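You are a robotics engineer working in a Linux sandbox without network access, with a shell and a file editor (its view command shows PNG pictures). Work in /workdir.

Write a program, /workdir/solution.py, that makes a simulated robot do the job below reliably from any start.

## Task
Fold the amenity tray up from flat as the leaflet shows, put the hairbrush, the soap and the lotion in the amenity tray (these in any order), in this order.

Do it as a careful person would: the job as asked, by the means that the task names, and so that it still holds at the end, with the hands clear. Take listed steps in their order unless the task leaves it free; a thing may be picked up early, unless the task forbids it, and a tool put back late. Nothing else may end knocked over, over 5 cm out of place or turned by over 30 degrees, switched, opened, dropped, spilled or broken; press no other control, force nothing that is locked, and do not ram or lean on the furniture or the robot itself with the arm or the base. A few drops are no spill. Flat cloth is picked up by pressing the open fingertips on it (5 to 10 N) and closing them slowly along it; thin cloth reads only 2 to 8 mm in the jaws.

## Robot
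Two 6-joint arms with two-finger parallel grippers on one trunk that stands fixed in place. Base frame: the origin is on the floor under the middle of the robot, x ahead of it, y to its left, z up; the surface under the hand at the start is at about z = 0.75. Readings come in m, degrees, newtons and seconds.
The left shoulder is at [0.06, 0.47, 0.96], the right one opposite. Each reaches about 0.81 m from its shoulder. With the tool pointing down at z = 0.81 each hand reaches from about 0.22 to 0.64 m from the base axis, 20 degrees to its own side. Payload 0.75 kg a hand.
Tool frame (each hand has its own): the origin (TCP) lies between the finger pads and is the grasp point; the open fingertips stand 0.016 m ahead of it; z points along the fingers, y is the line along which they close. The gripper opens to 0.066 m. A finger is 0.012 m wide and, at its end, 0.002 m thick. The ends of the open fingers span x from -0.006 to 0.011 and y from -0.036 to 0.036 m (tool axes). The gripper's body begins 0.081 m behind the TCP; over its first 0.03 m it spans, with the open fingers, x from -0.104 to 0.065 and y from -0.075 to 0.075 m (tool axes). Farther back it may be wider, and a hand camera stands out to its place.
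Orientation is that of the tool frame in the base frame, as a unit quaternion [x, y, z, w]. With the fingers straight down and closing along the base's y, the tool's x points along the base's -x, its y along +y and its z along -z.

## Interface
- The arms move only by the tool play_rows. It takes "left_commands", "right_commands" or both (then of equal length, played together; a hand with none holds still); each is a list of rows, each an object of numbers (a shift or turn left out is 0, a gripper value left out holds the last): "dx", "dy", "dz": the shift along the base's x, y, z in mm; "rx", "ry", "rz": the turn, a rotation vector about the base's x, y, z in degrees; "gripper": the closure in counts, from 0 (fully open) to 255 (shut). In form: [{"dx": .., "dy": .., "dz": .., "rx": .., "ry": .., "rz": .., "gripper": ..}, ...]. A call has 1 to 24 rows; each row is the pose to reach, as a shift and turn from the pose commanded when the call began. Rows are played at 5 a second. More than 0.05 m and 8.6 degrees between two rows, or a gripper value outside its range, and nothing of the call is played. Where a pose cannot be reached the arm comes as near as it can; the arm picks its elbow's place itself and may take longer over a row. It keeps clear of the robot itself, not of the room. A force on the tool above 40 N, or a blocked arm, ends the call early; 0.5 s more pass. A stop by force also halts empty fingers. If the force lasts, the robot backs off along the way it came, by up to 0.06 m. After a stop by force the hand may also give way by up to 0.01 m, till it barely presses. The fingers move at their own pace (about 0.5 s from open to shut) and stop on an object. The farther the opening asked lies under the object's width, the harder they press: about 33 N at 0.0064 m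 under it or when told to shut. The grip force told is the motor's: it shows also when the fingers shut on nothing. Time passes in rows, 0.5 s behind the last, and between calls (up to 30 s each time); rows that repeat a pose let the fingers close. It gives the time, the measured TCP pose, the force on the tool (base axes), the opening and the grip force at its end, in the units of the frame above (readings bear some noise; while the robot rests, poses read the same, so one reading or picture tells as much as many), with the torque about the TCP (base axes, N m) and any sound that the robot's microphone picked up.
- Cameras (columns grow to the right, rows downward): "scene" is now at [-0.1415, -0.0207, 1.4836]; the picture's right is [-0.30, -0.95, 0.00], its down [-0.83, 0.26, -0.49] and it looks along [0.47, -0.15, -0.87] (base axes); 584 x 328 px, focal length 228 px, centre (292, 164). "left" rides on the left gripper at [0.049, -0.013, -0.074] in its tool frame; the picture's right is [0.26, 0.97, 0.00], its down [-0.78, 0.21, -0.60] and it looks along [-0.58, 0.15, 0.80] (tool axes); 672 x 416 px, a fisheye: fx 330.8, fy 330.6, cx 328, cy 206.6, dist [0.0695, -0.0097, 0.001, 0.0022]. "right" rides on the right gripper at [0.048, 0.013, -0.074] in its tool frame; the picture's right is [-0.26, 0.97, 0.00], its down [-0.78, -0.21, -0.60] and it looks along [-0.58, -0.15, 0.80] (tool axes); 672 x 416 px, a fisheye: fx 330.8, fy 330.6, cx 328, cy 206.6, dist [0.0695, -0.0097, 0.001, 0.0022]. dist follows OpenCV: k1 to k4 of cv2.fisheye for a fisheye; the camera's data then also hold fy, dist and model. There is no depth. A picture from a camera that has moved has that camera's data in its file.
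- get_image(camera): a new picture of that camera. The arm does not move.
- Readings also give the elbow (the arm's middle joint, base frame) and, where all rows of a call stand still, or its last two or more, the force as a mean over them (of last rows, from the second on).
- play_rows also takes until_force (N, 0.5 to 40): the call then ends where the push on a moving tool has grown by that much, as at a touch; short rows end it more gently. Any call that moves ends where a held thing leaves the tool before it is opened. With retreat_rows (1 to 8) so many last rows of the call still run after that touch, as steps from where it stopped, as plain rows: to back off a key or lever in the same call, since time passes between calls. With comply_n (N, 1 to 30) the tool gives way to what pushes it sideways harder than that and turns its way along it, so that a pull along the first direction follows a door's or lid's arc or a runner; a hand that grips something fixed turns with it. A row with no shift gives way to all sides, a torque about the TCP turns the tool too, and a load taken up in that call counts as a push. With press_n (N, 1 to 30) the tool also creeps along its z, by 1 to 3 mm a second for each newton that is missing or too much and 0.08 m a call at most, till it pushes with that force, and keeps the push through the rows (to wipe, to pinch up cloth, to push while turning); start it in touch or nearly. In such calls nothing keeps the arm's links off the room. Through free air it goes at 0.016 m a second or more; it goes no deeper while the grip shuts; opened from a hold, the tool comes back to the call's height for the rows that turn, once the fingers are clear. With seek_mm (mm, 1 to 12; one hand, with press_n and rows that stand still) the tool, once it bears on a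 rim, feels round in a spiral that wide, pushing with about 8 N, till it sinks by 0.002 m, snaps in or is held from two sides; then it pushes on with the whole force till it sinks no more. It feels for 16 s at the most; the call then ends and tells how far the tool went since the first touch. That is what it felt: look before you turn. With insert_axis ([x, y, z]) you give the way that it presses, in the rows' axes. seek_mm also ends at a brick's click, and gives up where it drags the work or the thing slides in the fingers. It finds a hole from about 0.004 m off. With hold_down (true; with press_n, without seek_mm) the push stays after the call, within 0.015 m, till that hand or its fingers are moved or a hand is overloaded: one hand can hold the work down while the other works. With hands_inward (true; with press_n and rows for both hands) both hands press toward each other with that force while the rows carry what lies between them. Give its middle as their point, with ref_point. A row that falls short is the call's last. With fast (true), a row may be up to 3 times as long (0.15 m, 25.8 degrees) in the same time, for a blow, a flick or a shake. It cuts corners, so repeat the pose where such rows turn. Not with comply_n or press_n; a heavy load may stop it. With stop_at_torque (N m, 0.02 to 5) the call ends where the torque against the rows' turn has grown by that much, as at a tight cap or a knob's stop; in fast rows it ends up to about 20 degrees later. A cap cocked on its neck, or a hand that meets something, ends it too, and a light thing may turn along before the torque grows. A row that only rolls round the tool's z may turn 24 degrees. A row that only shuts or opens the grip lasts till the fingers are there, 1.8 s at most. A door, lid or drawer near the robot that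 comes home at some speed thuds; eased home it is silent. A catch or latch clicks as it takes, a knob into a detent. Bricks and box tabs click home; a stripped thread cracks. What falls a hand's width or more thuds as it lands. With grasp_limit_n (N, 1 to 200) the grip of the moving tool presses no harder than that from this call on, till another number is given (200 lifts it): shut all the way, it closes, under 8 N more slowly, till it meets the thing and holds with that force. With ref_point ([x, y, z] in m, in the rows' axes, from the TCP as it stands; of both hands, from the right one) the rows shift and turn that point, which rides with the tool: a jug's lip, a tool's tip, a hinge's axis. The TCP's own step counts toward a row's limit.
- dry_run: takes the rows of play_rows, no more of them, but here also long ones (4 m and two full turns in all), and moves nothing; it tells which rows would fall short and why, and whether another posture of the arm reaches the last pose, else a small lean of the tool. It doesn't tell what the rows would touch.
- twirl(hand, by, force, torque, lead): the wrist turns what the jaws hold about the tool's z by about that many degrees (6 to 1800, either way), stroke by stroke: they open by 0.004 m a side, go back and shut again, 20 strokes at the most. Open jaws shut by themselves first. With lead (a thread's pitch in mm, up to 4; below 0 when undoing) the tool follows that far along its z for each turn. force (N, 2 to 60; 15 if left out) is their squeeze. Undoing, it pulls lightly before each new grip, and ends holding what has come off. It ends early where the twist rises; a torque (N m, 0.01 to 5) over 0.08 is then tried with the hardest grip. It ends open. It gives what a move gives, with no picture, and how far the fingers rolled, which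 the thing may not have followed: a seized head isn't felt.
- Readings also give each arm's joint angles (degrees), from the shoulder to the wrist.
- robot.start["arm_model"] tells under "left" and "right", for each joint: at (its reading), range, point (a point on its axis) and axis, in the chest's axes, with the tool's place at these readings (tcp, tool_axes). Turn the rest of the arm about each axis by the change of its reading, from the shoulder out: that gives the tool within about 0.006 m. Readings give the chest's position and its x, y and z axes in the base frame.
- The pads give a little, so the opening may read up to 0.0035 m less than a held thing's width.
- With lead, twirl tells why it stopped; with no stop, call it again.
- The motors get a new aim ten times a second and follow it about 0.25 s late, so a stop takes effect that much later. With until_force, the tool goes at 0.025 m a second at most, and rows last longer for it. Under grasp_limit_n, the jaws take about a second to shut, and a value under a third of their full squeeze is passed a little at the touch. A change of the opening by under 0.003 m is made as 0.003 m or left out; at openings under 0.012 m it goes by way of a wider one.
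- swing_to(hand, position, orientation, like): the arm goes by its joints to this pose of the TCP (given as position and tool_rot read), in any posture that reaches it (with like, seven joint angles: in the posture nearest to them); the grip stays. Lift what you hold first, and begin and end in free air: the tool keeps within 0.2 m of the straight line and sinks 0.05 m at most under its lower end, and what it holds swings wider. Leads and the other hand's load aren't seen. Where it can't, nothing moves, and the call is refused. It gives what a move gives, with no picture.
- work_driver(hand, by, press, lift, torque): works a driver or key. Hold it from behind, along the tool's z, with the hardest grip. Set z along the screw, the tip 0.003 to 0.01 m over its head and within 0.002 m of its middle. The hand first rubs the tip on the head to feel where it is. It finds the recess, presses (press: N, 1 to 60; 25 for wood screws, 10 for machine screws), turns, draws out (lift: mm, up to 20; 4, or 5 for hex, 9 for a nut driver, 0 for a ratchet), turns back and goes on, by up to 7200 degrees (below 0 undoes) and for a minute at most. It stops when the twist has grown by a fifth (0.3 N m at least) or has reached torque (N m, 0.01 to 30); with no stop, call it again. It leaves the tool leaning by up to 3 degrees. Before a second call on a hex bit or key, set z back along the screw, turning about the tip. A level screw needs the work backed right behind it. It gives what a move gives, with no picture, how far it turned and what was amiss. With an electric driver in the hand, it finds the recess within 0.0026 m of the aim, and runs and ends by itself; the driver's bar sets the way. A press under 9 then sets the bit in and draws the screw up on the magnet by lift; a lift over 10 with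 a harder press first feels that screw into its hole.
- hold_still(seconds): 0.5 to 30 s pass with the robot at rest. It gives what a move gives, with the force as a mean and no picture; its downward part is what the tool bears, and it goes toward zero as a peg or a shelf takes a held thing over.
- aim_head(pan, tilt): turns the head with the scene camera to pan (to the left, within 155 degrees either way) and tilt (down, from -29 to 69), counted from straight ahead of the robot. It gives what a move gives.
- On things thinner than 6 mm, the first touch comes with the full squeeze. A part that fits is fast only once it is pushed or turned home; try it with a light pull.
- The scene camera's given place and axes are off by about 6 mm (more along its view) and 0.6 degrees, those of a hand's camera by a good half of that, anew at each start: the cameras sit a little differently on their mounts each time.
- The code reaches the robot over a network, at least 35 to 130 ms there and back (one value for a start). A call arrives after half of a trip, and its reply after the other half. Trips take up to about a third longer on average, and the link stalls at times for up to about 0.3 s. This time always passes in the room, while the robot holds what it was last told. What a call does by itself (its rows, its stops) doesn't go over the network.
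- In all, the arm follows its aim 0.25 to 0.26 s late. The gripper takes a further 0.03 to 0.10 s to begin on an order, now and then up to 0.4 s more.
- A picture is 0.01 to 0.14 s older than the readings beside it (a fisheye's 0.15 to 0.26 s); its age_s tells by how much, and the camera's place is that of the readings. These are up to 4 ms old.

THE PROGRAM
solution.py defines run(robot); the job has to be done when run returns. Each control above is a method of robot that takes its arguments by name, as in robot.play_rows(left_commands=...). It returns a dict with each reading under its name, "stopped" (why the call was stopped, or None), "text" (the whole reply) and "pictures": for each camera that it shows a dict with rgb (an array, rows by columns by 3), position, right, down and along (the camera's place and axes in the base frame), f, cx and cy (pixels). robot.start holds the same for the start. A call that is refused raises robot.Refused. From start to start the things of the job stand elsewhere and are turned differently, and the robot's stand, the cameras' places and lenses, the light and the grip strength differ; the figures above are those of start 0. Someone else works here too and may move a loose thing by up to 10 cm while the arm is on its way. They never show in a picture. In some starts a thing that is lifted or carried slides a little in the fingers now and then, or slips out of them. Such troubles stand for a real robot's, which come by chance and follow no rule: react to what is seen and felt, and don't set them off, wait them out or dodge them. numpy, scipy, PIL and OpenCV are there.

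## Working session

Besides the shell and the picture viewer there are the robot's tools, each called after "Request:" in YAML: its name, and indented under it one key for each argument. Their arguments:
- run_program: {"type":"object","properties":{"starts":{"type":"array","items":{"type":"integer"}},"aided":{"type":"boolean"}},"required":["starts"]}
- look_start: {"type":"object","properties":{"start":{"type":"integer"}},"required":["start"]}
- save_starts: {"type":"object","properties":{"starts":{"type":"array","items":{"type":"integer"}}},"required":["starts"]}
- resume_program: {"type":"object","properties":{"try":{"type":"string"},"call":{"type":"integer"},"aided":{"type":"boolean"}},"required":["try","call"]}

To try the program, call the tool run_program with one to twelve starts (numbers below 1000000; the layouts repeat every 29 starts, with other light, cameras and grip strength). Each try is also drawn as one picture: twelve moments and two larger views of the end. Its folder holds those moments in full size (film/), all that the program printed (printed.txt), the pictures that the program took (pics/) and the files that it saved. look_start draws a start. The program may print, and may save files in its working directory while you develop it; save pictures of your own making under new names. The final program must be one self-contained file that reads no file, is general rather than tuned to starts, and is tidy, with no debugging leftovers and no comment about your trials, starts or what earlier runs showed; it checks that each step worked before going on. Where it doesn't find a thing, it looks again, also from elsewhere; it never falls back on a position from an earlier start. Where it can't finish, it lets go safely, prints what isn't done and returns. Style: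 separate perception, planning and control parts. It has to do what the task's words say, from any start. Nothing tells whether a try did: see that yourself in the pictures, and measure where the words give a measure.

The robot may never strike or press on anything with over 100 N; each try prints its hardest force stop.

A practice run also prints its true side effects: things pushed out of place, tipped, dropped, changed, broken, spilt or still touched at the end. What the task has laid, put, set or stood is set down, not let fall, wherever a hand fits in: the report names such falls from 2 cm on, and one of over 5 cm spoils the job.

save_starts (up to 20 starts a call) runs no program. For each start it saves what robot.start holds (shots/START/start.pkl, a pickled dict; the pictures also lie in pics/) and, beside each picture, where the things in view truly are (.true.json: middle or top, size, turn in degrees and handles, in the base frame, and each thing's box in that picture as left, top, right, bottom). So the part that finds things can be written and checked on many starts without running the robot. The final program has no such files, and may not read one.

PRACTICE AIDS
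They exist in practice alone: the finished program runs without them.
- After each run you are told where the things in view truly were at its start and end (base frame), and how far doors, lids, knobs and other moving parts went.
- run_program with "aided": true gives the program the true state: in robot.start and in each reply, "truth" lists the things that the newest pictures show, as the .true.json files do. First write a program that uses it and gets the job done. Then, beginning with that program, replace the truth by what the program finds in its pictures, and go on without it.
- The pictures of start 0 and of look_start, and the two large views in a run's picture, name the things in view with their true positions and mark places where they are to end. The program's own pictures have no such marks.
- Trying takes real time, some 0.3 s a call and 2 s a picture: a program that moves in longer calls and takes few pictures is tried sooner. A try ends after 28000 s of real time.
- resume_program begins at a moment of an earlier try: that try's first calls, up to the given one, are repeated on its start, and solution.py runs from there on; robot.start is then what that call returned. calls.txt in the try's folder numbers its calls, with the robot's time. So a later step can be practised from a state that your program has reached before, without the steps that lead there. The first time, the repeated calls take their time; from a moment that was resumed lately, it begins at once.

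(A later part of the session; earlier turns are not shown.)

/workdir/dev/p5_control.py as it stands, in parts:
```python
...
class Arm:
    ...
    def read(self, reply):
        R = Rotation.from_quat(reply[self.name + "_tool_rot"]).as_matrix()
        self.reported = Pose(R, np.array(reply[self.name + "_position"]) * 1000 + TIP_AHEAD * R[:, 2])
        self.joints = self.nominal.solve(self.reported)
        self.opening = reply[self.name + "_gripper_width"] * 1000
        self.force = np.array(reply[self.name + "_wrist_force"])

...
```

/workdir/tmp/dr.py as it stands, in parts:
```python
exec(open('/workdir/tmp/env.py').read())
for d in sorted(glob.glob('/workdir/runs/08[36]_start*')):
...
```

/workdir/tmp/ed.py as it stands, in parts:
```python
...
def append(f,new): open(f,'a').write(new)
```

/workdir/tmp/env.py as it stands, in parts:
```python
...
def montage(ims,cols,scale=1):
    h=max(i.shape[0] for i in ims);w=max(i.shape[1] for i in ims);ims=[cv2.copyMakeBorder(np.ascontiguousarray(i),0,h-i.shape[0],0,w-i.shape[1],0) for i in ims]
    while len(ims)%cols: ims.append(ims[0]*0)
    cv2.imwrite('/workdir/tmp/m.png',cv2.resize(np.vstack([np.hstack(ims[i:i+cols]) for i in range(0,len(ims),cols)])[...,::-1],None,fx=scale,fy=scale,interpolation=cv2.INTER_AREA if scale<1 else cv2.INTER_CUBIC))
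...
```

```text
truly, at the start (base frame, m): amenity tray middle [0.47, 0.234, 0.751], turned -136.0 degrees; hairbrush middle [0.452, -0.266, 0.768], turned 112.0 degrees; amenity tray inside top [0.473, 0.231, 0.753], turned -136.0 degrees; soap middle [0.39, -0.333, 0.769], turned 112.0 degrees; lotion middle [0.357, -0.25, 0.795], turned 112.0 degrees; amenity tray right front ear middle [0.327, 0.208, 0.751], turned to 0.0 degrees (shut 90.0, open 0.0); amenity tray right inner wall middle [0.344, 0.11, 0.751], turned to -0.0 degrees (shut 90.0, open 0.0); amenity tray right wall top middle [0.363, 0.129, 0.751], turned to -0.0 degrees (shut 90.0, open 0.0); amenity tray right outer wall middle [0.382, 0.148, 0.751], turned to 0.0 degrees (shut 90.0, open 0.0); amenity tray right back ear middle [0.441, 0.091, 0.751], turned to -0.0 degrees (shut 90.0, open 0.0); amenity tray front wall middle [0.412, 0.293, 0.751], turned to -0.0 degrees (shut 90.0, open 0.0); amenity tray back wall middle [0.528, 0.174, 0.751], turned to -0.0 degrees (shut 90.0, open 0.0); toiletries board middle [0.408, -0.283, 0.754], turned 112.0 degrees; amenity tray left front ear middle [0.499, 0.377, 0.751], turned to -0.0 degrees (shut 90.0, open 0.0); amenity tray left outer wall middle [0.558, 0.319, 0.751], turned to 0.0 degrees (shut 90.0, open 0.0)
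truly, at the end (base frame, m): amenity tray middle [0.357, -0.029, 0.751], turned 86.0 degrees; hairbrush middle [0.329, -0.036, 0.763], turned -94.0 degrees; amenity tray inside top [0.353, -0.028, 0.753], turned 86.0 degrees; soap middle [0.383, 0.008, 0.764], turned 176.0 degrees; lotion middle [0.375, -0.07, 0.79], turned -12.0 degrees; teaspoon middle [0.335, -0.56, 0.757], turned -82.0 degrees; surface spray bottle trigger middle [0.57, -0.545, 0.93], turned to -0.0 degrees (shut 0.0, open 20.0); coaster middle [0.335, -0.695, 0.753], turned -90.0 degrees; toiletries board middle [0.408, -0.283, 0.754], turned 112.0 degrees; sponge middle [0.425, -0.68, 0.766]; surface spray bottle middle [0.6, -0.54, 0.862], turned 10.0 degrees; amenity tray left wall top middle [0.351, -0.124, 0.8], turned to 89.0 degrees (shut 90.0, open 0.0); amenity tray left outer wall middle [0.35, -0.127, 0.776], turned to 89.4 degrees (shut 90.0, open 0.0); amenity tray left back ear middle [0.317, -0.121, 0.774], turned to 89.5 degrees (shut 90.0, open 0.0); amenity tray left inner wall middle [0.351, -0.12, 0.776], turned to 90.1 degrees (shut 90.0, open 0.0)
truly, parts that move: amenity tray right front ear turns from 90 (shut) to 0 (open) degrees: 0 at the start, -53.5 to 145.2 on the way, 89.5 at the end; amenity tray right inner wall turns from 90 (shut) to 0 (open) degrees: -0 at the start, -0 to 110 on the way, 88.4 at the end; amenity tray right wall top turns from 90 (shut) to 0 (open) degrees: -0 at the start, -0 to 98.1 on the way, 90.8 at the end; amenity tray right outer wall turns from 90 (shut) to 0 (open) degrees: 0 at the start, -0.1 to 90.2 on the way, 89.4 at the end; amenity tray right back ear turns from 90 (shut) to 0 (open) degrees: -0 at the start, -21 to 137.7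 on the way, 89.5 at the end; amenity tray front wall turns from 90 (shut) to 0 (open) degrees: -0 at the start, -0 to 153.2 on the way, 89.4 at the end; amenity tray back wall turns from 90 (shut) to 0 (open) degrees: -0 at the start, -0 to 145.7 on the way, 89.8 at the end; amenity tray left front ear turns from 90 (shut) to 0 (open) degrees: -0 at the start, -53.5 to 137.6 on the way, 89.5 at the end

start 204: the program ran to its end; ended at 1545 s after 658 calls; force stops 1, the hardest at 40 N; side effects: none; picture: runs/087_start204/film.png
truly, at the start (base frame, m): amenity tray middle [0.473, 0.091, 0.751], turned 79.0 degrees; hairbrush middle [0.391, -0.389, 0.768], turned -4.0 degrees; amenity tray inside top [0.469, 0.092, 0.753], turned 79.0 degrees; soap middle [0.357, -0.303, 0.769], turned -4.0 degrees; lotion middle [0.447, -0.31, 0.795], turned -4.0 degrees; amenity tray back wall middle [0.391, 0.108, 0.751], turned to -0.0 degrees (shut 90.0, open 0.0); amenity tray left back ear middle [0.369, -0.011, 0.751], turned to 0.0 degrees (shut 90.0, open 0.0); amenity tray right back ear middle [0.416, 0.226, 0.751], turned to -0.0 degrees (shut 90.0, open 0.0); amenity tray left outer wall middle [0.449, -0.029, 0.751], turned to 0.0 degrees (shut 90.0, open 0.0); amenity tray left wall top middle [0.443, -0.056, 0.751], turned to -0.0 degrees (shut 90.0, open 0.0); amenity tray right outer wall middle [0.497, 0.212, 0.751], turned to 0.0 degrees (shut 90.0, open 0.0); amenity tray left inner wall middle [0.438, -0.082, 0.751], turned to -0.0 degrees (shut 90.0, open 0.0); amenity tray front wall middle [0.554, 0.075, 0.751], turned to -0.0 degrees (shut 90.0, open 0.0); amenity tray right wall top middle [0.502, 0.238, 0.751],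 turned to -0.0 degrees (shut 90.0, open 0.0); amenity tray left front ear middle [0.529, -0.043, 0.751], turned to -0.0 degrees (shut 90.0, open 0.0); amenity tray right inner wall middle [0.507, 0.265, 0.751], turned to -0.0 degrees (shut 90.0, open 0.0)
truly, at the end (base frame, m): amenity tray middle [0.365, -0.023, 0.751], turned -90.0 degrees; hairbrush middle [0.336, -0.031, 0.763], turned -90.0 degrees; amenity tray inside top [0.369, -0.023, 0.753], turned -90.0 degrees; soap middle [0.39, 0.016, 0.764], turned 0.0 degrees; lotion middle [0.382, -0.064, 0.79], turned -124.0 degrees; toiletries board middle [0.394, -0.341, 0.754], turned -4.0 degrees; teaspoon middle [0.335, -0.71, 0.757], turned -82.0 degrees; surface spray bottle trigger middle [0.57, -0.695, 0.93], turned to -0.0 degrees (shut 0.0, open 20.0); folding leaflet middle [0.631, -0.361, 0.883], turned -92.0 degrees; amenity tray right wall top middle [0.364, -0.118, 0.799], turned to 90.8 degrees (shut 90.0, open 0.0); amenity tray right front ear middle [0.331, -0.118, 0.774], turned to 89.5 degrees (shut 90.0, open 0.0); amenity tray right outer wall middle [0.364, -0.121, 0.776], turned to 89.4 degrees (shut 90.0, open 0.0); amenity tray right inner wall middle [0.364, -0.114, 0.776], turned to 88.3 degrees (shut 90.0, open 0.0); surface spray bottle middle [0.6, -0.69, 0.862], turned 10.0 degrees; right desk drawer middle [0.466, -0.539, 0.628], slid to 0.0 (shut 0.0, open 0.36)
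truly, parts that move: amenity tray back wall turns from 90 (shut) to 0 (open) degrees: -0 at the start, -0 to 147.4 on the way, 89.4 at the end; amenity tray left back ear turns from 90 (shut) to 0 (open) degrees: 0 at the start, -31.6 to 144.4 on the way, 89.5 at the end; amenity tray right back ear turns from 90 (shut) to 0 (open) degrees: -0 at the start, -31.6 to 137.8 on the way, 89.5 at the end; amenity tray left outer wall turns from 90 (shut) to 0 (open) degrees: 0 at the start, -0.1 to 90.1 on the way, 89.4 at the end; amenity tray left wall top turns from 90 (shut) to 0 (open) degrees: -0 at the start, -0 to 99.4 on the way, 90.6 at the end; amenity tray right outer wall turns from 90 (shut) to 0 (open) degrees: 0 at the start, -0.1 to 90.7 on the way, 89.4 at the end; amenity tray left inner wall turns from 90 (shut) to 0 (open) degrees: -0 at the start, -0.1 to 108.9 on the way, 88.6 at the end; amenity tray front wall turns from 90 (shut) to 0 (open) degrees: -0 at the start, -0 to 154.8 on the way, 89.9 at the end

start 205: the program ran to its end; ended at 1481 s after 660 calls; force stops 0; side effects: none; picture: runs/087_start205/film.png
truly, at the start (base frame, m): amenity tray middle [0.399, 0.109, 0.751], turned -56.0 degrees; hairbrush middle [0.379, -0.281, 0.768], turned 90.0 degrees; amenity tray inside top [0.402, 0.112, 0.753], turned -56.0 degrees; soap middle [0.296, -0.32, 0.769], turned 90.0 degrees; lotion middle [0.296, -0.23, 0.795], turned 90.0 degrees; amenity tray front wall middle [0.33, 0.063, 0.751], turned to -0.0 degrees (shut 90.0, open 0.0); amenity tray left front ear middle [0.264, 0.165, 0.751], turned to -0.0 degrees (shut 90.0, open 0.0); amenity tray left outer wall middle [0.331, 0.211, 0.751], turned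 to 0.0 degrees (shut 90.0, open 0.0); amenity tray left wall top middle [0.316, 0.234, 0.751], turned to -0.0 degrees (shut 90.0, open 0.0); amenity tray back wall middle [0.468, 0.155, 0.751], turned to -0.0 degrees (shut 90.0, open 0.0); amenity tray right front ear middle [0.398, -0.036, 0.751], turned to 0.0 degrees (shut 90.0, open 0.0); amenity tray left inner wall middle [0.301, 0.257, 0.751], turned to -0.0 degrees (shut 90.0, open 0.0); amenity tray right outer wall middle [0.467, 0.007, 0.751], turned to 0.0 degrees (shut 90.0, open 0.0); amenity tray left back ear middle [0.401, 0.255, 0.751], turned to 0.0 degrees (shut 90.0, open 0.0); amenity tray right wall top middle [0.482, -0.016, 0.751], turned to -0.0 degrees (shut 90.0, open 0.0); amenity tray right back ear middle [0.534, 0.054, 0.751], turned to -0.0 degrees (shut 90.0, open 0.0)
truly, at the end (base frame, m): amenity tray middle [0.335, -0.011, 0.751], turned 67.0 degrees; hairbrush middle [0.304, -0.012, 0.763], turned -113.0 degrees; amenity tray inside top [0.331, -0.01, 0.753], turned 67.0 degrees; soap middle [0.371, 0.013, 0.764], turned -22.0 degrees; lotion middle [0.338, -0.054, 0.79], turned 97.0 degrees; toiletries board middle [0.331, -0.281, 0.754], turned 90.0 degrees; teaspoon middle [0.235, -0.66, 0.757], turned -82.0 degrees; surface spray bottle middle [0.5, -0.64, 0.862], turned 10.0 degrees; folding leaflet middle [0.545, -0.34, 0.883], turned -90.0 degrees; sponge middle [0.325, -0.78, 0.766]; right desk drawer middle [0.366, -0.489, 0.628], slid to 0.0 (shut 0.0, open 0.36); coaster middle [0.235, -0.795, 0.753], turned -90.0 degrees; amenity tray left wall top middle [0.297, -0.099, 0.799], turned to 91.3 degrees (shut 90.0, open 0.0); amenity tray left outer wall middle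 [0.296, -0.102, 0.776], turned to 89.4 degrees (shut 90.0, open 0.0); amenity tray left inner wall middle [0.299, -0.095, 0.776], turned to 87.8 degrees (shut 90.0, open 0.0)
truly, parts that move: amenity tray front wall turns from 90 (shut) to 0 (open) degrees: -0 at the start, -0 to 152.1 on the way, 89.4 at the end; amenity tray left front ear turns from 90 (shut) to 0 (open) degrees: -0 at the start, -51.3 to 137.9 on the way, 89.5 at the end; amenity tray left outer wall turns from 90 (shut) to 0 (open) degrees: 0 at the start, -0.1 to 90.5 on the way, 89.4 at the end; amenity tray left wall top turns from 90 (shut) to 0 (open) degrees: -0 at the start, -0 to 99.1 on the way, 91.3 at the end; amenity tray back wall turns from 90 (shut) to 0 (open) degrees: -0 at the start, -0 to 148.5 on the way, 89.9 at the end; amenity tray right front ear turns from 90 (shut) to 0 (open) degrees: 0 at the start, -51.3 to 145.8 on the way, 89.5 at the end; amenity tray left inner wall turns from 90 (shut) to 0 (open) degrees: -0 at the start, -0 to 109.6 on the way, 87.8 at the end; amenity tray right outer wall turns from 90 (shut) to 0 (open) degrees: 0 at the start, -0.1 to 90.5 on the way, 89.4 at the end

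start 206: the program ran to its end; ended at 1550 s after 727 calls; force stops 1, the hardest at 40 N; side effects: none; picture: runs/087_start206/film.png
truly, at the start (base frame, m): amenity tray middle [0.457, 0.166, 0.751], turned 156.0 degrees; hairbrush middle [0.37, -0.226, 0.768], turned -114.0 degrees; amenity tray inside top [0.456, 0.162, 0.753], turned 156.0 degrees; soap middle [0.462, -0.223, 0.769], turned -114.0 degrees; lotion middle [0.426, -0.305, 0.795], turned -114.0 degrees; toiletries board middle [0.414, -0.245, 0.754], turned -114.0 degrees; folding leaflet middle [0.645, -0.24, 0.883], turned -90.0 degrees; amenity tray right back ear middle [0.314, 0.141, 0.751], turned to -0.0 degrees (shut 90.0, open 0.0); amenity tray left back ear middle [0.534, 0.042, 0.751], turned to 0.0 degrees (shut 90.0, open 0.0); amenity tray back wall middle [0.423, 0.09, 0.751], turned to -0.0 degrees (shut 90.0, open 0.0); amenity tray right outer wall middle [0.346, 0.216, 0.751], turned to 0.0 degrees (shut 90.0, open 0.0); amenity tray right wall top middle [0.321, 0.227, 0.751], turned to -0.0 degrees (shut 90.0, open 0.0); amenity tray right inner wall middle [0.296, 0.238, 0.751], turned to -0.0 degrees (shut 90.0, open 0.0); amenity tray right front ear middle [0.381, 0.29, 0.751], turned to 0.0 degrees (shut 90.0, open 0.0); amenity tray left outer wall middle [0.569, 0.116, 0.751], turned to 0.0 degrees (shut 90.0, open 0.0); right desk drawer middle [0.466, -0.389, 0.628], slid to 0.0 (shut 0.0, open 0.36)
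truly, at the end (base frame, m): amenity tray middle [0.358, -0.011, 0.751], turned -91.0 degrees; hairbrush middle [0.329, -0.02, 0.763], turned 90.0 degrees; amenity tray inside top [0.362, -0.011, 0.753], turned -91.0 degrees; soap middle [0.382, 0.024, 0.764], turned 179.0 degrees; lotion middle [0.377, -0.054, 0.79], turned 126.0 degrees; teaspoon middle [0.335, -0.56, 0.757], turned -82.0 degrees; surface spray bottle trigger middle [0.57, -0.545, 0.93], turned to -0.0 degrees (shut 0.0, open 20.0); coaster middle [0.335, -0.695, 0.753], turned -90.0 degrees; sponge middle [0.425, -0.68, 0.766]; toiletries board middle [0.414, -0.245, 0.754], turned -114.0 degrees; surface spray bottle middle [0.6, -0.54, 0.862], turned 10.0 degrees; amenity tray right wall top middle [0.357, -0.106, 0.8], turned to 90.3 degrees (shut 90.0, open 0.0); amenity tray right front ear middle [0.324, -0.105, 0.774], turned to 89.5 degrees (shut 90.0, open 0.0); amenity tray right outer wall middle [0.357, -0.109, 0.776], turned to 89.4 degrees (shut 90.0, open 0.0)
truly, parts that move: amenity tray right back ear turns from 90 (shut) to 0 (open) degrees: -0 at the start, -12.1 to 138.4 on the way, 89.5 at the end; amenity tray left back ear turns from 90 (shut) to 0 (open) degrees: 0 at the start, -12.1 to 145.3 on the way, 89.5 at the end; amenity tray back wall turns from 90 (shut) to 0 (open) degrees: -0 at the start, -0 to 142.2 on the way, 89.4 at the end; amenity tray right outer wall turns from 90 (shut) to 0 (open) degrees: 0 at the start, -0.1 to 90.5 on the way, 89.4 at the end; amenity tray right wall top turns from 90 (shut) to 0 (open) degrees: -0 at the start, -0.1 to 99.1 on the way, 90.3 at the end; amenity tray right inner wall turns from 90 (shut) to 0 (open) degrees: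 -0 at the start, -0.1 to 108.8 on the way, 88.9 at the end; amenity tray right front ear turns from 90 (shut) to 0 (open) degrees: 0 at the start, -22.2 to 145.4 on the way, 89.5 at the end; amenity tray left outer wall turns from 90 (shut) to 0 (open) degrees: 0 at the start, -0.1 to 90.5 on the way, 89.4 at the end

start 207: the program ran to its end; ended at 1499 s after 652 calls; force stops 0; side effects: none; picture: runs/087_start207/film.png
truly, at the start (base frame, m): amenity tray middle [0.341, 0.205, 0.751], turned -141.0 degrees; hairbrush middle [0.361, -0.192, 0.768], turned 103.0 degrees; amenity tray inside top [0.344, 0.202, 0.753], turned -141.0 degrees; soap middle [0.289, -0.249, 0.769], turned 103.0 degrees; lotion middle [0.269, -0.161, 0.795], turned 103.0 degrees; amenity tray back wall middle [0.394, 0.141, 0.751], turned to -0.0 degrees (shut 90.0, open 0.0); amenity tray front wall middle [0.288, 0.27, 0.751], turned to -0.0 degrees (shut 90.0, open 0.0); amenity tray left outer wall middle [0.436, 0.283, 0.751], turned to 0.0 degrees (shut 90.0, open 0.0); amenity tray left back ear middle [0.486, 0.219, 0.751], turned to 0.0 degrees (shut 90.0, open 0.0); amenity tray left wall top middle [0.457, 0.3, 0.751], turned to -0.0 degrees (shut 90.0, open 0.0); amenity tray right outer wall middle [0.246, 0.128, 0.751], turned to 0.0 degrees (shut 90.0, open 0.0); amenity tray left front ear middle [0.383, 0.345, 0.751], turned to -0.0 degrees (shut 90.0, open 0.0); amenity tray right back ear middle [0.3, 0.066, 0.751], turned to -0.0 degrees (shut 90.0, open 0.0); amenity tray left inner wall middle [0.478, 0.317, 0.751], turned to -0.0 degrees (shut 90.0, open 0.0); amenity tray right wall top middle [0.225, 0.11, 0.751], turned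 to -0.0 degrees (shut 90.0, open 0.0); amenity tray right front ear middle [0.196, 0.192, 0.751], turned to -0.0 degrees (shut 90.0, open 0.0)
truly, at the end (base frame, m): amenity tray middle [0.341, 0.018, 0.751], turned 92.0 degrees; hairbrush middle [0.311, 0.01, 0.763], turned -88.0 degrees; amenity tray inside top [0.337, 0.018, 0.753], turned 92.0 degrees; soap middle [0.363, 0.053, 0.764], turned 2.0 degrees; lotion middle [0.361, -0.021, 0.79], turned -45.0 degrees; surface spray bottle trigger middle [0.47, -0.545, 0.93], turned to -0.0 degrees (shut 0.0, open 20.0); teaspoon middle [0.235, -0.56, 0.757], turned -82.0 degrees; surface spray bottle middle [0.5, -0.54, 0.862], turned 10.0 degrees; sponge middle [0.325, -0.68, 0.766]; coaster middle [0.235, -0.695, 0.753], turned -90.0 degrees; folding leaflet middle [0.525, -0.275, 0.883], turned -82.0 degrees; toiletries board middle [0.314, -0.202, 0.754], turned 103.0 degrees; kettle cord middle [0.531, -0.648, 0.762]; kettle plug middle [0.508, -0.702, 0.783], turned -90.0 degrees; right desk drawer middle [0.366, -0.389, 0.628], slid to 0.0 (shut 0.0, open 0.36); amenity tray right wall top middle [0.338, 0.114, 0.799], turned to 90.9 degrees (shut 90.0, open 0.0)
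truly, parts that move: amenity tray back wall turns from 90 (shut) to 0 (open) degrees: -0 at the start, -0 to 155.6 on the way, 90 at the end; amenity tray front wall turns from 90 (shut) to 0 (open) degrees: -0 at the start, -0 to 147.2 on the way, 89.4 at the end; amenity tray left outer wall turns from 90 (shut) to 0 (open) degrees: 0 at the start, -0.1 to 90.5 on the way, 89.4 at the end; amenity tray left back ear turns from 90 (shut) to 0 (open) degrees: 0 at the start, -62 to 145.5 on the way, 89.5 at the end; amenity tray left wall top turns from 90 (shut) to 0 (open) degrees: -0 at the start, -0 to 98.7 on the way, 91 at the end; amenity tray right outer wall turns from 90 (shut) to 0 (open) degrees: 0 at the start, -0.1 to 90.5 on the way, 89.4 at the end; amenity tray left front ear turns from 90 (shut) to 0 (open) degrees: -0 at the start, -25.4 to 137.6 on the way, 89.5 at the end; amenity tray right back ear turns from 90 (shut) to 0 (open) degrees: -0 at the start, -62 to 138.3 on the way, 89.5 at the end

start 208: the program ran to its end; ended at 1511 s after 683 calls; force stops 0; side effects: none; picture: runs/087_start208/film.png
truly, at the start (base frame, m): amenity tray middle [0.326, 0.117, 0.751], turned -100.0 degrees; hairbrush middle [0.377, -0.158, 0.768], turned 155.0 degrees; amenity tray inside top [0.33, 0.116, 0.753], turned -100.0 degrees; soap middle [0.379, -0.25, 0.769], turned 155.0 degrees; lotion middle [0.297, -0.212, 0.795], turned 155.0 degrees; amenity tray back wall middle [0.408, 0.103, 0.751], turned to -0.0 degrees (shut 90.0, open 0.0); amenity tray front wall middle [0.244, 0.131, 0.751], turned to -0.0 degrees (shut 90.0, open 0.0); amenity tray right outer wall middle [0.306, -0.004, 0.751], turned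 to 0.0 degrees (shut 90.0, open 0.0); amenity tray right back ear middle [0.387, -0.015, 0.751], turned to -0.0 degrees (shut 90.0, open 0.0); amenity tray left outer wall middle [0.347, 0.238, 0.751], turned to 0.0 degrees (shut 90.0, open 0.0); amenity tray right wall top middle [0.301, -0.031, 0.751], turned to -0.0 degrees (shut 90.0, open 0.0); amenity tray right front ear middle [0.226, 0.012, 0.751], turned to 0.0 degrees (shut 90.0, open 0.0); amenity tray left back ear middle [0.427, 0.222, 0.751], turned to 0.0 degrees (shut 90.0, open 0.0); amenity tray left front ear middle [0.266, 0.25, 0.751], turned to -0.0 degrees (shut 90.0, open 0.0); amenity tray left wall top middle [0.352, 0.265, 0.751], turned to -0.0 degrees (shut 90.0, open 0.0); amenity tray right inner wall middle [0.297, -0.057, 0.751], turned to -0.0 degrees (shut 90.0, open 0.0)
truly, at the end (base frame, m): amenity tray middle [0.334, -0.01, 0.751], turned 2.0 degrees; hairbrush middle [0.322, 0.016, 0.763], turned 2.0 degrees; amenity tray inside top [0.333, -0.006, 0.753], turned 2.0 degrees; soap middle [0.373, -0.034, 0.764], turned 92.0 degrees; lotion middle [0.293, -0.031, 0.79], turned -81.0 degrees; surface spray bottle trigger middle [0.52, -0.595, 0.93], turned to -0.0 degrees (shut 0.0, open 20.0); teaspoon middle [0.285, -0.61, 0.757], turned -82.0 degrees; surface spray bottle middle [0.55, -0.59, 0.862], turned 10.0 degrees; sponge middle [0.375, -0.73, 0.766]; coaster middle [0.285, -0.745, 0.753], turned -90.0 degrees; toiletries board middle [0.357, -0.201, 0.754], turned 155.0 degrees; folding leaflet middle [0.595, -0.29, 0.883], turned -90.0 degrees; right desk drawer middle [0.416, -0.439, 0.628], slid to 0.0 (shut 0.0, open 0.36)
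truly, parts that move: amenity tray back wall turns from 90 (shut) to 0 (open) degrees: -0 at the start, -0 to 146.6 on the way, 90 at the end; amenity tray front wall turns from 90 (shut) to 0 (open) degrees: -0 at the start, -0 to 149.9 on the way, 89.4 at the end; amenity tray right outer wall turns from 90 (shut) to 0 (open) degrees: 0 at the start, -0.1 to 90.5 on the way, 89.4 at the end; amenity tray right back ear turns from 90 (shut) to 0 (open) degrees: -0 at the start, -23.4 to 139.5 on the way, 89.5 at the end; amenity tray left outer wall turns from 90 (shut) to 0 (open) degrees: 0 at the start, -0.1 to 90.3 on the way, 89.4 at the end; amenity tray right wall top turns from 90 (shut) to 0 (open) degrees: -0 at the start, -0 to 99.1 on the way, 91.2 at the end; amenity tray right front ear turns from 90 (shut) to 0 (open) degrees: 0 at the start, -33.8 to 142.5 on the way, 89.5 at the end; amenity tray left back ear turns from 90 (shut) to 0 (open) degrees: 0 at the start, -23.4 to 146 on the way, 89.5 at the end

start 209: the program ran to its end; ended at 1517 s after 691 calls; force stops 0; side effects: none; picture: runs/087_start209/film.png
truly, at the start (base frame, m): amenity tray middle [0.439, 0.111, 0.751], turned -41.0 degrees; hairbrush middle [0.266, -0.348, 0.768], turned -84.0 degrees; amenity tray inside top [0.442, 0.114, 0.753], turned -41.0 degrees; soap middle [0.344, -0.299, 0.769], turned -84.0 degrees; lotion middle [0.354, -0.389, 0.795], turned -84.0 degrees; folding leaflet middle [0.54, -0.294, 0.883], turned -90.0 degrees; amenity tray front wall middle [0.385, 0.048, 0.751], turned to -0.0 degrees (shut 90.0, open 0.0); toiletries board middle [0.314, -0.343, 0.754], turned -84.0 degrees; amenity tray left front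 ear middle [0.294, 0.128, 0.751], turned to -0.0 degrees (shut 90.0, open 0.0); amenity tray left outer wall middle [0.346, 0.191, 0.751], turned to 0.0 degrees (shut 90.0, open 0.0); amenity tray right front ear middle [0.477, -0.03, 0.751], turned to 0.0 degrees (shut 90.0, open 0.0); amenity tray left wall top middle [0.326, 0.209, 0.751], turned to -0.0 degrees (shut 90.0, open 0.0); surface spray bottle middle [0.55, -0.59, 0.862], turned 10.0 degrees; amenity tray left inner wall middle [0.305, 0.226, 0.751], turned to -0.0 degrees (shut 90.0, open 0.0); amenity tray right outer wall middle [0.532, 0.031, 0.751], turned to 0.0 degrees (shut 90.0, open 0.0); amenity tray back wall middle [0.493, 0.174, 0.751], turned to -0.0 degrees (shut 90.0, open 0.0)
truly, at the end (base frame, m): amenity tray middle [0.33, -0.012, 0.751], turned 74.0 degrees; hairbrush middle [0.3, -0.013, 0.763], turned 74.0 degrees; amenity tray inside top [0.327, -0.011, 0.753], turned 74.0 degrees; soap middle [0.365, 0.016, 0.764], turned 164.0 degrees; lotion middle [0.335, -0.058, 0.79], turned 139.0 degrees; surface spray bottle trigger middle [0.52, -0.595, 0.93], turned to -0.0 degrees (shut 0.0, open 20.0); toiletries board middle [0.314, -0.343, 0.754], turned -84.0 degrees; teaspoon middle [0.285, -0.61, 0.757], turned -82.0 degrees; surface spray bottle middle [0.55, -0.59, 0.862], turned 10.0 degrees; folding leaflet middle [0.54, -0.294, 0.883], turned -90.0 degrees; sponge middle [0.375, -0.73, 0.766]; coaster middle [0.285, -0.745, 0.753], turned -90.0 degrees; right desk drawer middle [0.416, -0.439, 0.628], slid to 0.0 (shut 0.0, open 0.36); amenity tray left wall top middle [0.304, -0.103, 0.799], turned to 90.8 degrees (shut 90.0, open 0.0); amenity tray left outer wall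 middle [0.303, -0.107, 0.776], turned to 89.4 degrees (shut 90.0, open 0.0); amenity tray left inner wall middle [0.305, -0.1, 0.776], turned to 88.3 degrees (shut 90.0, open 0.0)
truly, parts that move: amenity tray front wall turns from 90 (shut) to 0 (open) degrees: -0 at the start, -0 to 151.7 on the way, 89.4 at the end; amenity tray left front ear turns from 90 (shut) to 0 (open) degrees: -0 at the start, -40.7 to 139.5 on the way, 89.5 at the end; amenity tray left outer wall turns from 90 (shut) to 0 (open) degrees: 0 at the start, -0.1 to 90.5 on the way, 89.4 at the end; amenity tray right front ear turns from 90 (shut) to 0 (open) degrees: 0 at the start, -40.7 to 145.3 on the way, 89.5 at the end; amenity tray left wall top turns from 90 (shut) to 0 (open) degrees: -0 at the start, -0 to 98.9 on the way, 90.8 at the end; amenity tray left inner wall turns from 90 (shut) to 0 (open) degrees: -0 at the start, -0 to 108.2 on the way, 88.3 at the end; amenity tray right outer wall turns from 90 (shut) to 0 (open) degrees: 0 at the start, -0.1 to 90.5 on the way, 89.4 at the end; amenity tray back wall turns from 90 (shut) to 0 (open) degrees: -0 at the start, -0 to 146 on the way, 90 at the end

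start 210: the program ran to its end; ended at 1228 s after 509 calls; force stops 0; side effects: amenity is still touched; amenity front is still touched; picture: runs/087_start210/film.png
truly, at the start (base frame, m): amenity tray middle [0.505, 0.067, 0.751], turned 96.0 degrees; hairbrush middle [0.541, -0.322, 0.768], turned 97.0 degrees; amenity tray inside top [0.501, 0.066, 0.753], turned 96.0 degrees; soap middle [0.463, -0.371, 0.769], turned 97.0 degrees; lotion middle [0.452, -0.282, 0.795], turned 97.0 degrees; amenity tray back wall middle [0.423, 0.058, 0.751], turned to -0.0 degrees (shut 90.0, open 0.0); amenity tray right back ear middle [0.412, 0.179, 0.751], turned to -0.0 degrees (shut 90.0, open 0.0); amenity tray right outer wall middle [0.493, 0.189, 0.751], turned to 0.0 degrees (shut 90.0, open 0.0); amenity tray left back ear middle [0.436, -0.061, 0.751], turned to 0.0 degrees (shut 90.0, open 0.0); amenity tray right wall top middle [0.49, 0.216, 0.751], turned to -0.0 degrees (shut 90.0, open 0.0); amenity tray right inner wall middle [0.488, 0.243, 0.751], turned to -0.0 degrees (shut 90.0, open 0.0); toiletries board middle [0.493, -0.327, 0.754], turned 97.0 degrees; amenity tray left outer wall middle [0.518, -0.055, 0.751], turned to 0.0 degrees (shut 90.0, open 0.0); amenity tray front wall middle [0.588, 0.075, 0.751], turned to -0.0 degrees (shut 90.0, open 0.0); amenity tray left wall top middle [0.52, -0.082, 0.751], turned to -0.0 degrees (shut 90.0, open 0.0); amenity tray right front ear middle [0.575, 0.195, 0.751], turned to 0.0 degrees (shut 90.0, open 0.0)
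truly, at the end (base frame, m): amenity tray middle [0.324, 0.528, 1.052], turned -177.0 degrees; hairbrush middle [0.541, -0.322, 0.768], turned 97.0 degrees; soap middle [0.463, -0.371, 0.769], turned 97.0 degrees; lotion middle [0.452, -0.282, 0.795], turned 97.0 degrees; amenity tray back wall middle [0.331, 0.476, 1.004], turned to 70.2 degrees (shut 90.0, open 0.0); amenity tray right back ear middle [0.21, 0.472, 0.994], turned to 0.0 degrees (shut 90.0, open 0.0); amenity tray right outer wall middle [0.202, 0.522, 1.042], turned to 1.1 degrees (shut 90.0, open 0.0); amenity tray right wall top middle [0.175, 0.52, 1.04], turned to 1.2 degrees (shut 90.0, open 0.0); amenity tray right inner wall middle [0.148, 0.518, 1.039], turned to 0.9 degrees (shut 90.0, open 0.0); amenity tray front wall middle [0.318, 0.545, 1.125], turned to 54.8 degrees (shut 90.0, open 0.0); amenity tray right front ear middle [0.198, 0.54, 1.114], turned to 0.0 degrees (shut 90.0, open 0.0); amenity tray left back ear middle [0.451, 0.483, 1.014], turned to 1.1 degrees (shut 90.0, open 0.0); amenity tray left outer wall middle [0.446, 0.533, 1.062], turned to -0.9 degrees (shut 90.0, open 0.0); amenity tray left front ear middle [0.438, 0.551, 1.134], turned to 0.1 degrees (shut 90.0, open 0.0); amenity tray left wall top middle [0.474, 0.535, 1.064], turned to -1.4 degrees (shut 90.0, open 0.0); amenity tray left inner wall middle [0.5, 0.538, 1.065], turned to -1.4 degrees (shut 90.0, open 0.0)
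truly, parts that move: amenity tray back wall turns from 90 (shut) to 0 (open) degrees: -0 at the start, -0 to 120.5 on the way, 70.2 at the end; amenity tray right back ear turns from 90 (shut) to 0 (open) degrees: -0 at the start, -0 to 0.1 on the way, 0 at the end; amenity tray right outer wall turns from 90 (shut) to 0 (open) degrees: 0 at the start, 0 to 1.2 on the way, 1.1 at the end; amenity tray left back ear turns from 90 (shut) to 0 (open) degrees: 0 at the start, 0 to 1.3 on the way, 1.1 at the end; amenity tray right wall top turns from 90 (shut) to 0 (open) degrees: -0 at the start, -0 to 1.3 on the way, 1.2 at the end; amenity tray right inner wall turns from 90 (shut) to 0 (open) degrees: -0 at the start, -0 to 1 on the way, 0.9 at the end; amenity tray left outer wall turns from 90 (shut) to 0 (open) degrees: 0 at the start, -13 to 1.3 on the way, -0.9 at the end; amenity tray front wall turns from 90 (shut) to 0 (open) degrees: -0 at the start, -0 to 119.1 on the way, 54.8 at the end
Not done: fold the long walls up; close one end; close the other end; put the toiletries in the tray (the amenity tray is not to be seen).

start 211: the program ran to its end; ended at 1532 s after 673 calls; force stops 0; side effects: none; picture: runs/087_start211/film.png
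truly, at the start (base frame, m): amenity tray middle [0.35, 0.288, 0.751], turned -91.0 degrees; hairbrush middle [0.364, -0.097, 0.768], turned 106.0 degrees; amenity tray inside top [0.354, 0.288, 0.753], turned -91.0 degrees; soap middle [0.295, -0.159, 0.769], turned 106.0 degrees; lotion middle [0.27, -0.072, 0.795], turned 106.0 degrees; toiletries board middle [0.318, -0.11, 0.754], turned 106.0 degrees; amenity tray right inner wall middle [0.348, 0.112, 0.751], turned to -0.0 degrees (shut 90.0, open 0.0); amenity tray back wall middle [0.433, 0.287, 0.751], turned to -0.0 degrees (shut 90.0, open 0.0); amenity tray left outer wall middle [0.352, 0.411, 0.751], turned to 0.0 degrees (shut 90.0, open 0.0); amenity tray right wall top middle [0.348, 0.138, 0.751], turned to -0.0 degrees (shut 90.0, open 0.0); amenity tray front wall middle [0.267, 0.289, 0.751], turned to -0.0 degrees (shut 90.0, open 0.0); amenity tray left back ear middle [0.434, 0.408, 0.751], turned to 0.0 degrees (shut 90.0, open 0.0); amenity tray left wall top middle [0.352, 0.438, 0.751], turned to -0.0 degrees (shut 90.0, open 0.0); amenity tray left front ear middle [0.27, 0.41, 0.751], turned to -0.0 degrees (shut 90.0, open 0.0); amenity tray left inner wall middle [0.353, 0.465, 0.751], turned to -0.0 degrees (shut 90.0, open 0.0); amenity tray right outer wall middle [0.349, 0.166, 0.751], turned to 0.0 degrees (shut 90.0, open 0.0)
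truly, at the end (base frame, m): amenity tray middle [0.338, 0.079, 0.751], turned 17.0 degrees; hairbrush middle [0.321, 0.1, 0.763], turned -163.0 degrees; amenity tray inside top [0.337, 0.083, 0.753], turned 17.0 degrees; soap middle [0.38, 0.064, 0.764], turned 108.0 degrees; lotion middle [0.307, 0.05, 0.79], turned -117.0 degrees; surface spray bottle trigger middle [0.47, -0.495, 0.93], turned to -0.0 degrees (shut 0.0, open 20.0); teaspoon middle [0.235, -0.51, 0.757], turned -82.0 degrees; sponge middle [0.325, -0.63, 0.766]; surface spray bottle middle [0.5, -0.49, 0.862], turned 10.0 degrees; coaster middle [0.235, -0.645, 0.753], turned -90.0 degrees; kettle plug middle [0.508, -0.652, 0.783], turned -90.0 degrees; kettle cord middle [0.531, -0.598, 0.762]; folding leaflet middle [0.539, -0.222, 0.883], turned -91.0 degrees; amenity tray back wall middle [0.321, 0.136, 0.776], turned to 89.9 degrees (shut 90.0, open 0.0); right desk drawer middle [0.366, -0.339, 0.628], slid to 0.0 (shut 0.0, open 0.36); amenity tray right back ear middle [0.419, 0.139, 0.774], turned to 89.5 degrees (shut 90.0, open 0.0)
truly, parts that move: amenity tray right inner wall turns from 90 (shut) to 0 (open) degrees: -0 at the start, -0 to 106.9 on the way, 87.5 at the end; amenity tray back wall turns from 90 (shut) to 0 (open) degrees: -0 at the start, -0 to 149.2 on the way, 89.9 at the end; amenity tray left outer wall turns from 90 (shut) to 0 (open) degrees: 0 at the start, -0.1 to 90.5 on the way, 89.4 at the end; amenity tray right wall top turns from 90 (shut) to 0 (open) degrees: -0 at the start, -0 to 98.4 on the way, 91.6 at the end; amenity tray front wall turns from 90 (shut) to 0 (open) degrees: -0 at the start, -0 to 151.7 on the way, 89.4 at the end; amenity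 tray left back ear turns from 90 (shut) to 0 (open) degrees: 0 at the start, -30.6 to 145 on the way, 89.5 at the end; amenity tray left wall top turns from 90 (shut) to 0 (open) degrees: -0 at the start, -0 to 98.8 on the way, 91.6 at the end; amenity tray left front ear turns from 90 (shut) to 0 (open) degrees: -0 at the start, -48.7 to 137.6 on the way, 89.5 at the end
```

```bash
cd /workdir; ls runs/087_start210/pics/*.png | sed 's/.*\///' | tr '\n' ' ' | cut -c1-2500; echo; cat runs/087_start210/printed.txt | head
```

```text
000_left.png 000_right.png 000_scene.png 008_scene.png 012_left.png 016_left.png 020_left.png 025_left.png 029_left.png 033_left.png 038_left.png 044_right.png 048_right.png 052_right.png 057_right.png 061_right.png 065_right.png 070_right.png 074_scene.png 078_right.png 081_right.png 085_right.png 088_right.png 092_scene.png 096_left.png 104_left.png 107_left.png 111_left.png 123_left.png 127_left.png 130_left.png 134_left.png 146_left.png 149_left.png 153_left.png 156_left.png 169_left.png 172_left.png 175_left.png 179_left.png 191_left.png 194_left.png 197_left.png 201_left.png 215_left.png 218_left.png 222_left.png 225_left.png 237_left.png 240_left.png 243_left.png 247_scene.png 250_left.png 253_left.png 256_left.png 259_left.png 263_left.png 266_left.png 269_left.png 272_left.png 277_left.png 280_left.png 284_left.png 290_left.png 293_left.png 297_left.png 301_left.png 304_left.png 307_left.png 310_left.png 314_scene.png 317_left.png 320_left.png 323_left.png 326_left.png 329_left.png 332_left.png 336_left.png 339_left.png 343_left.png 346_left.png 351_left.png 356_left.png 359_left.png 364_left.png 367_left.png 370_left.png 373_left.png 376_left.png 380_scene.png 383_left.png 386_left.png 389_left.png 392_left.png 395_left.png 398_left.png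 402_left.png 405_left.png 409_left.png 412_left.png 417_left.png 422_left.png 425_left.png 429_left.png 432_left.png 436_left.png 439_left.png 442_left.png 445_scene.png 448_left.png 451_left.png 454_left.png 457_left.png 460_left.png 463_left.png 466_left.png 470_left.png 474_left.png 477_left.png 481_left.png 486_left.png 490_left.png 494_left.png 497_left.png 500_left.png 503_left.png 506_left.png 510_scene.png 513_left.png 516_left.png 519_left.png 522_left.png 525_left.png 528_left.png 531_left.png 534_left.png 539_left.png 542_left.png 546_left.png 551_left.png 554_left.png 559_left.png 562_left.png 

Not done: fold the long walls up; close one end; close the other end; put the toiletries in the tray (the amenity tray is not to be seen).
```

View /workdir/runs/087_start210/film.png

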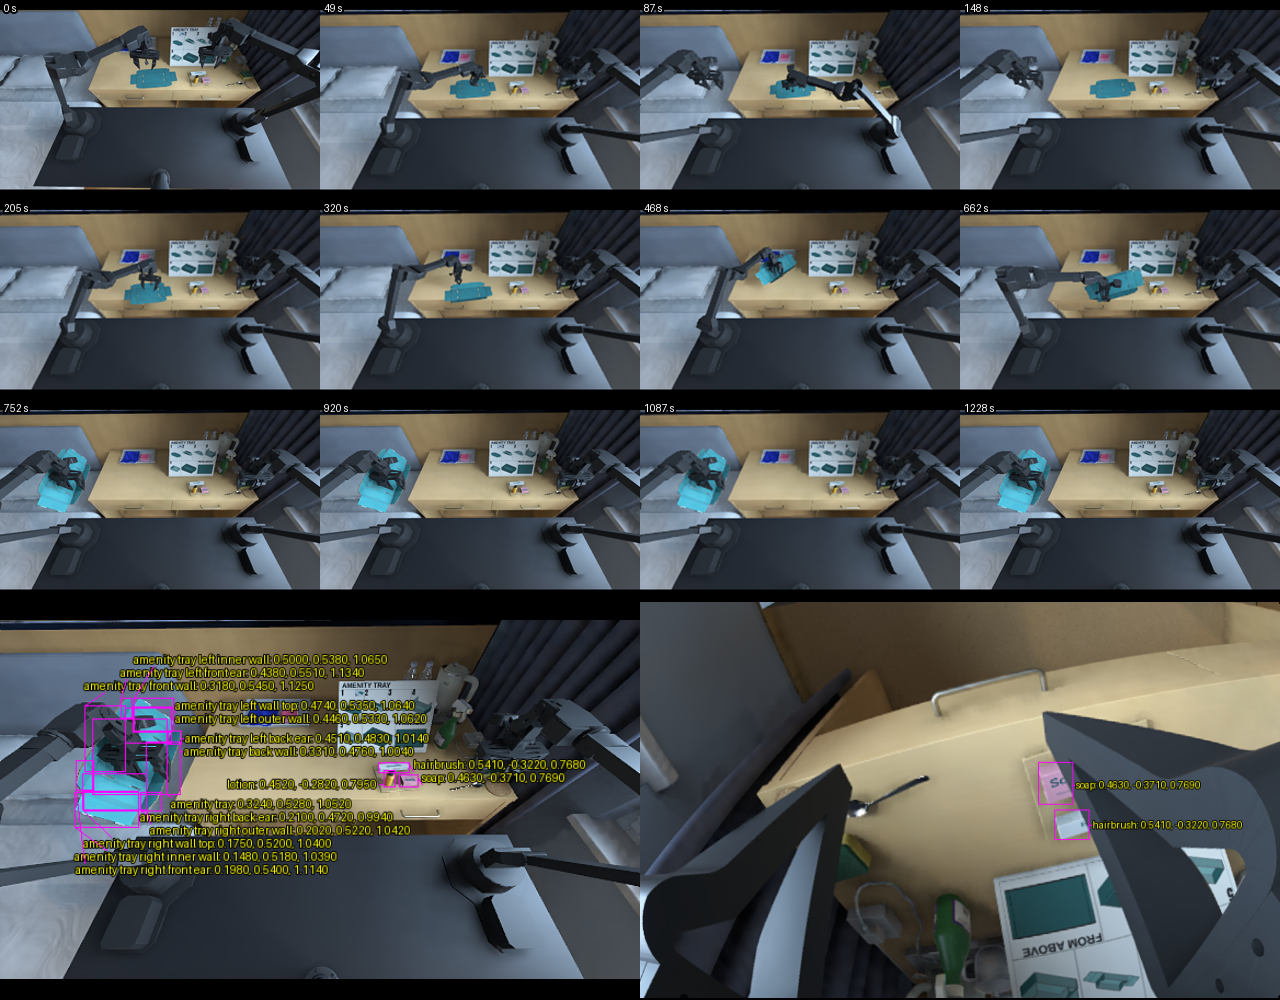

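```bash
cd /workdir; python3 - <<'E'
exec(open('/workdir/tmp/env.py').read())
ims=[]
for n in '222_left 225_left 237_left 240_left 247_scene 250_left'.split():
    im=cv2.imread(f'/workdir/runs/087_start210/pics/{n}.png')[...,::-1].copy();im=cv2.convertScaleAbs(im,alpha=1.5);cv2.putText(im,n,(5,22),0,0.7,(255,255,0),2);ims.append(im)
montage(ims,2,0.85)
E
sed -n '195,222p' runs/087_start210/calls.txt | tr '\n' ';'
```

```text
195 414.8 s hold_still;196 415.6 s play_rows;197 419.0 s play_rows;198 420.4 s play_rows;199 422.6 s play_rows;200 423.6 s hold_still;201 423.7 s get_image;202 428.0 s play_rows;203 429.0 s hold_still;204 429.1 s get_image;205 431.6 s play_rows;206 432.6 s hold_still;207 432.7 s get_image;208 442.8 s play_rows;209 443.9 s hold_still;210 444.0 s get_image;211 447.9 s play_rows;212 448.9 s hold_still;213 449.0 s get_image;214 451.0 s play_rows;215 452.1 s hold_still;216 452.2 s get_image;217 454.2 s play_rows;218 455.3 s hold_still;219 455.3 s get_image;220 463.6 s play_rows;221 464.6 s hold_still;222 464.7 s get_image;
```

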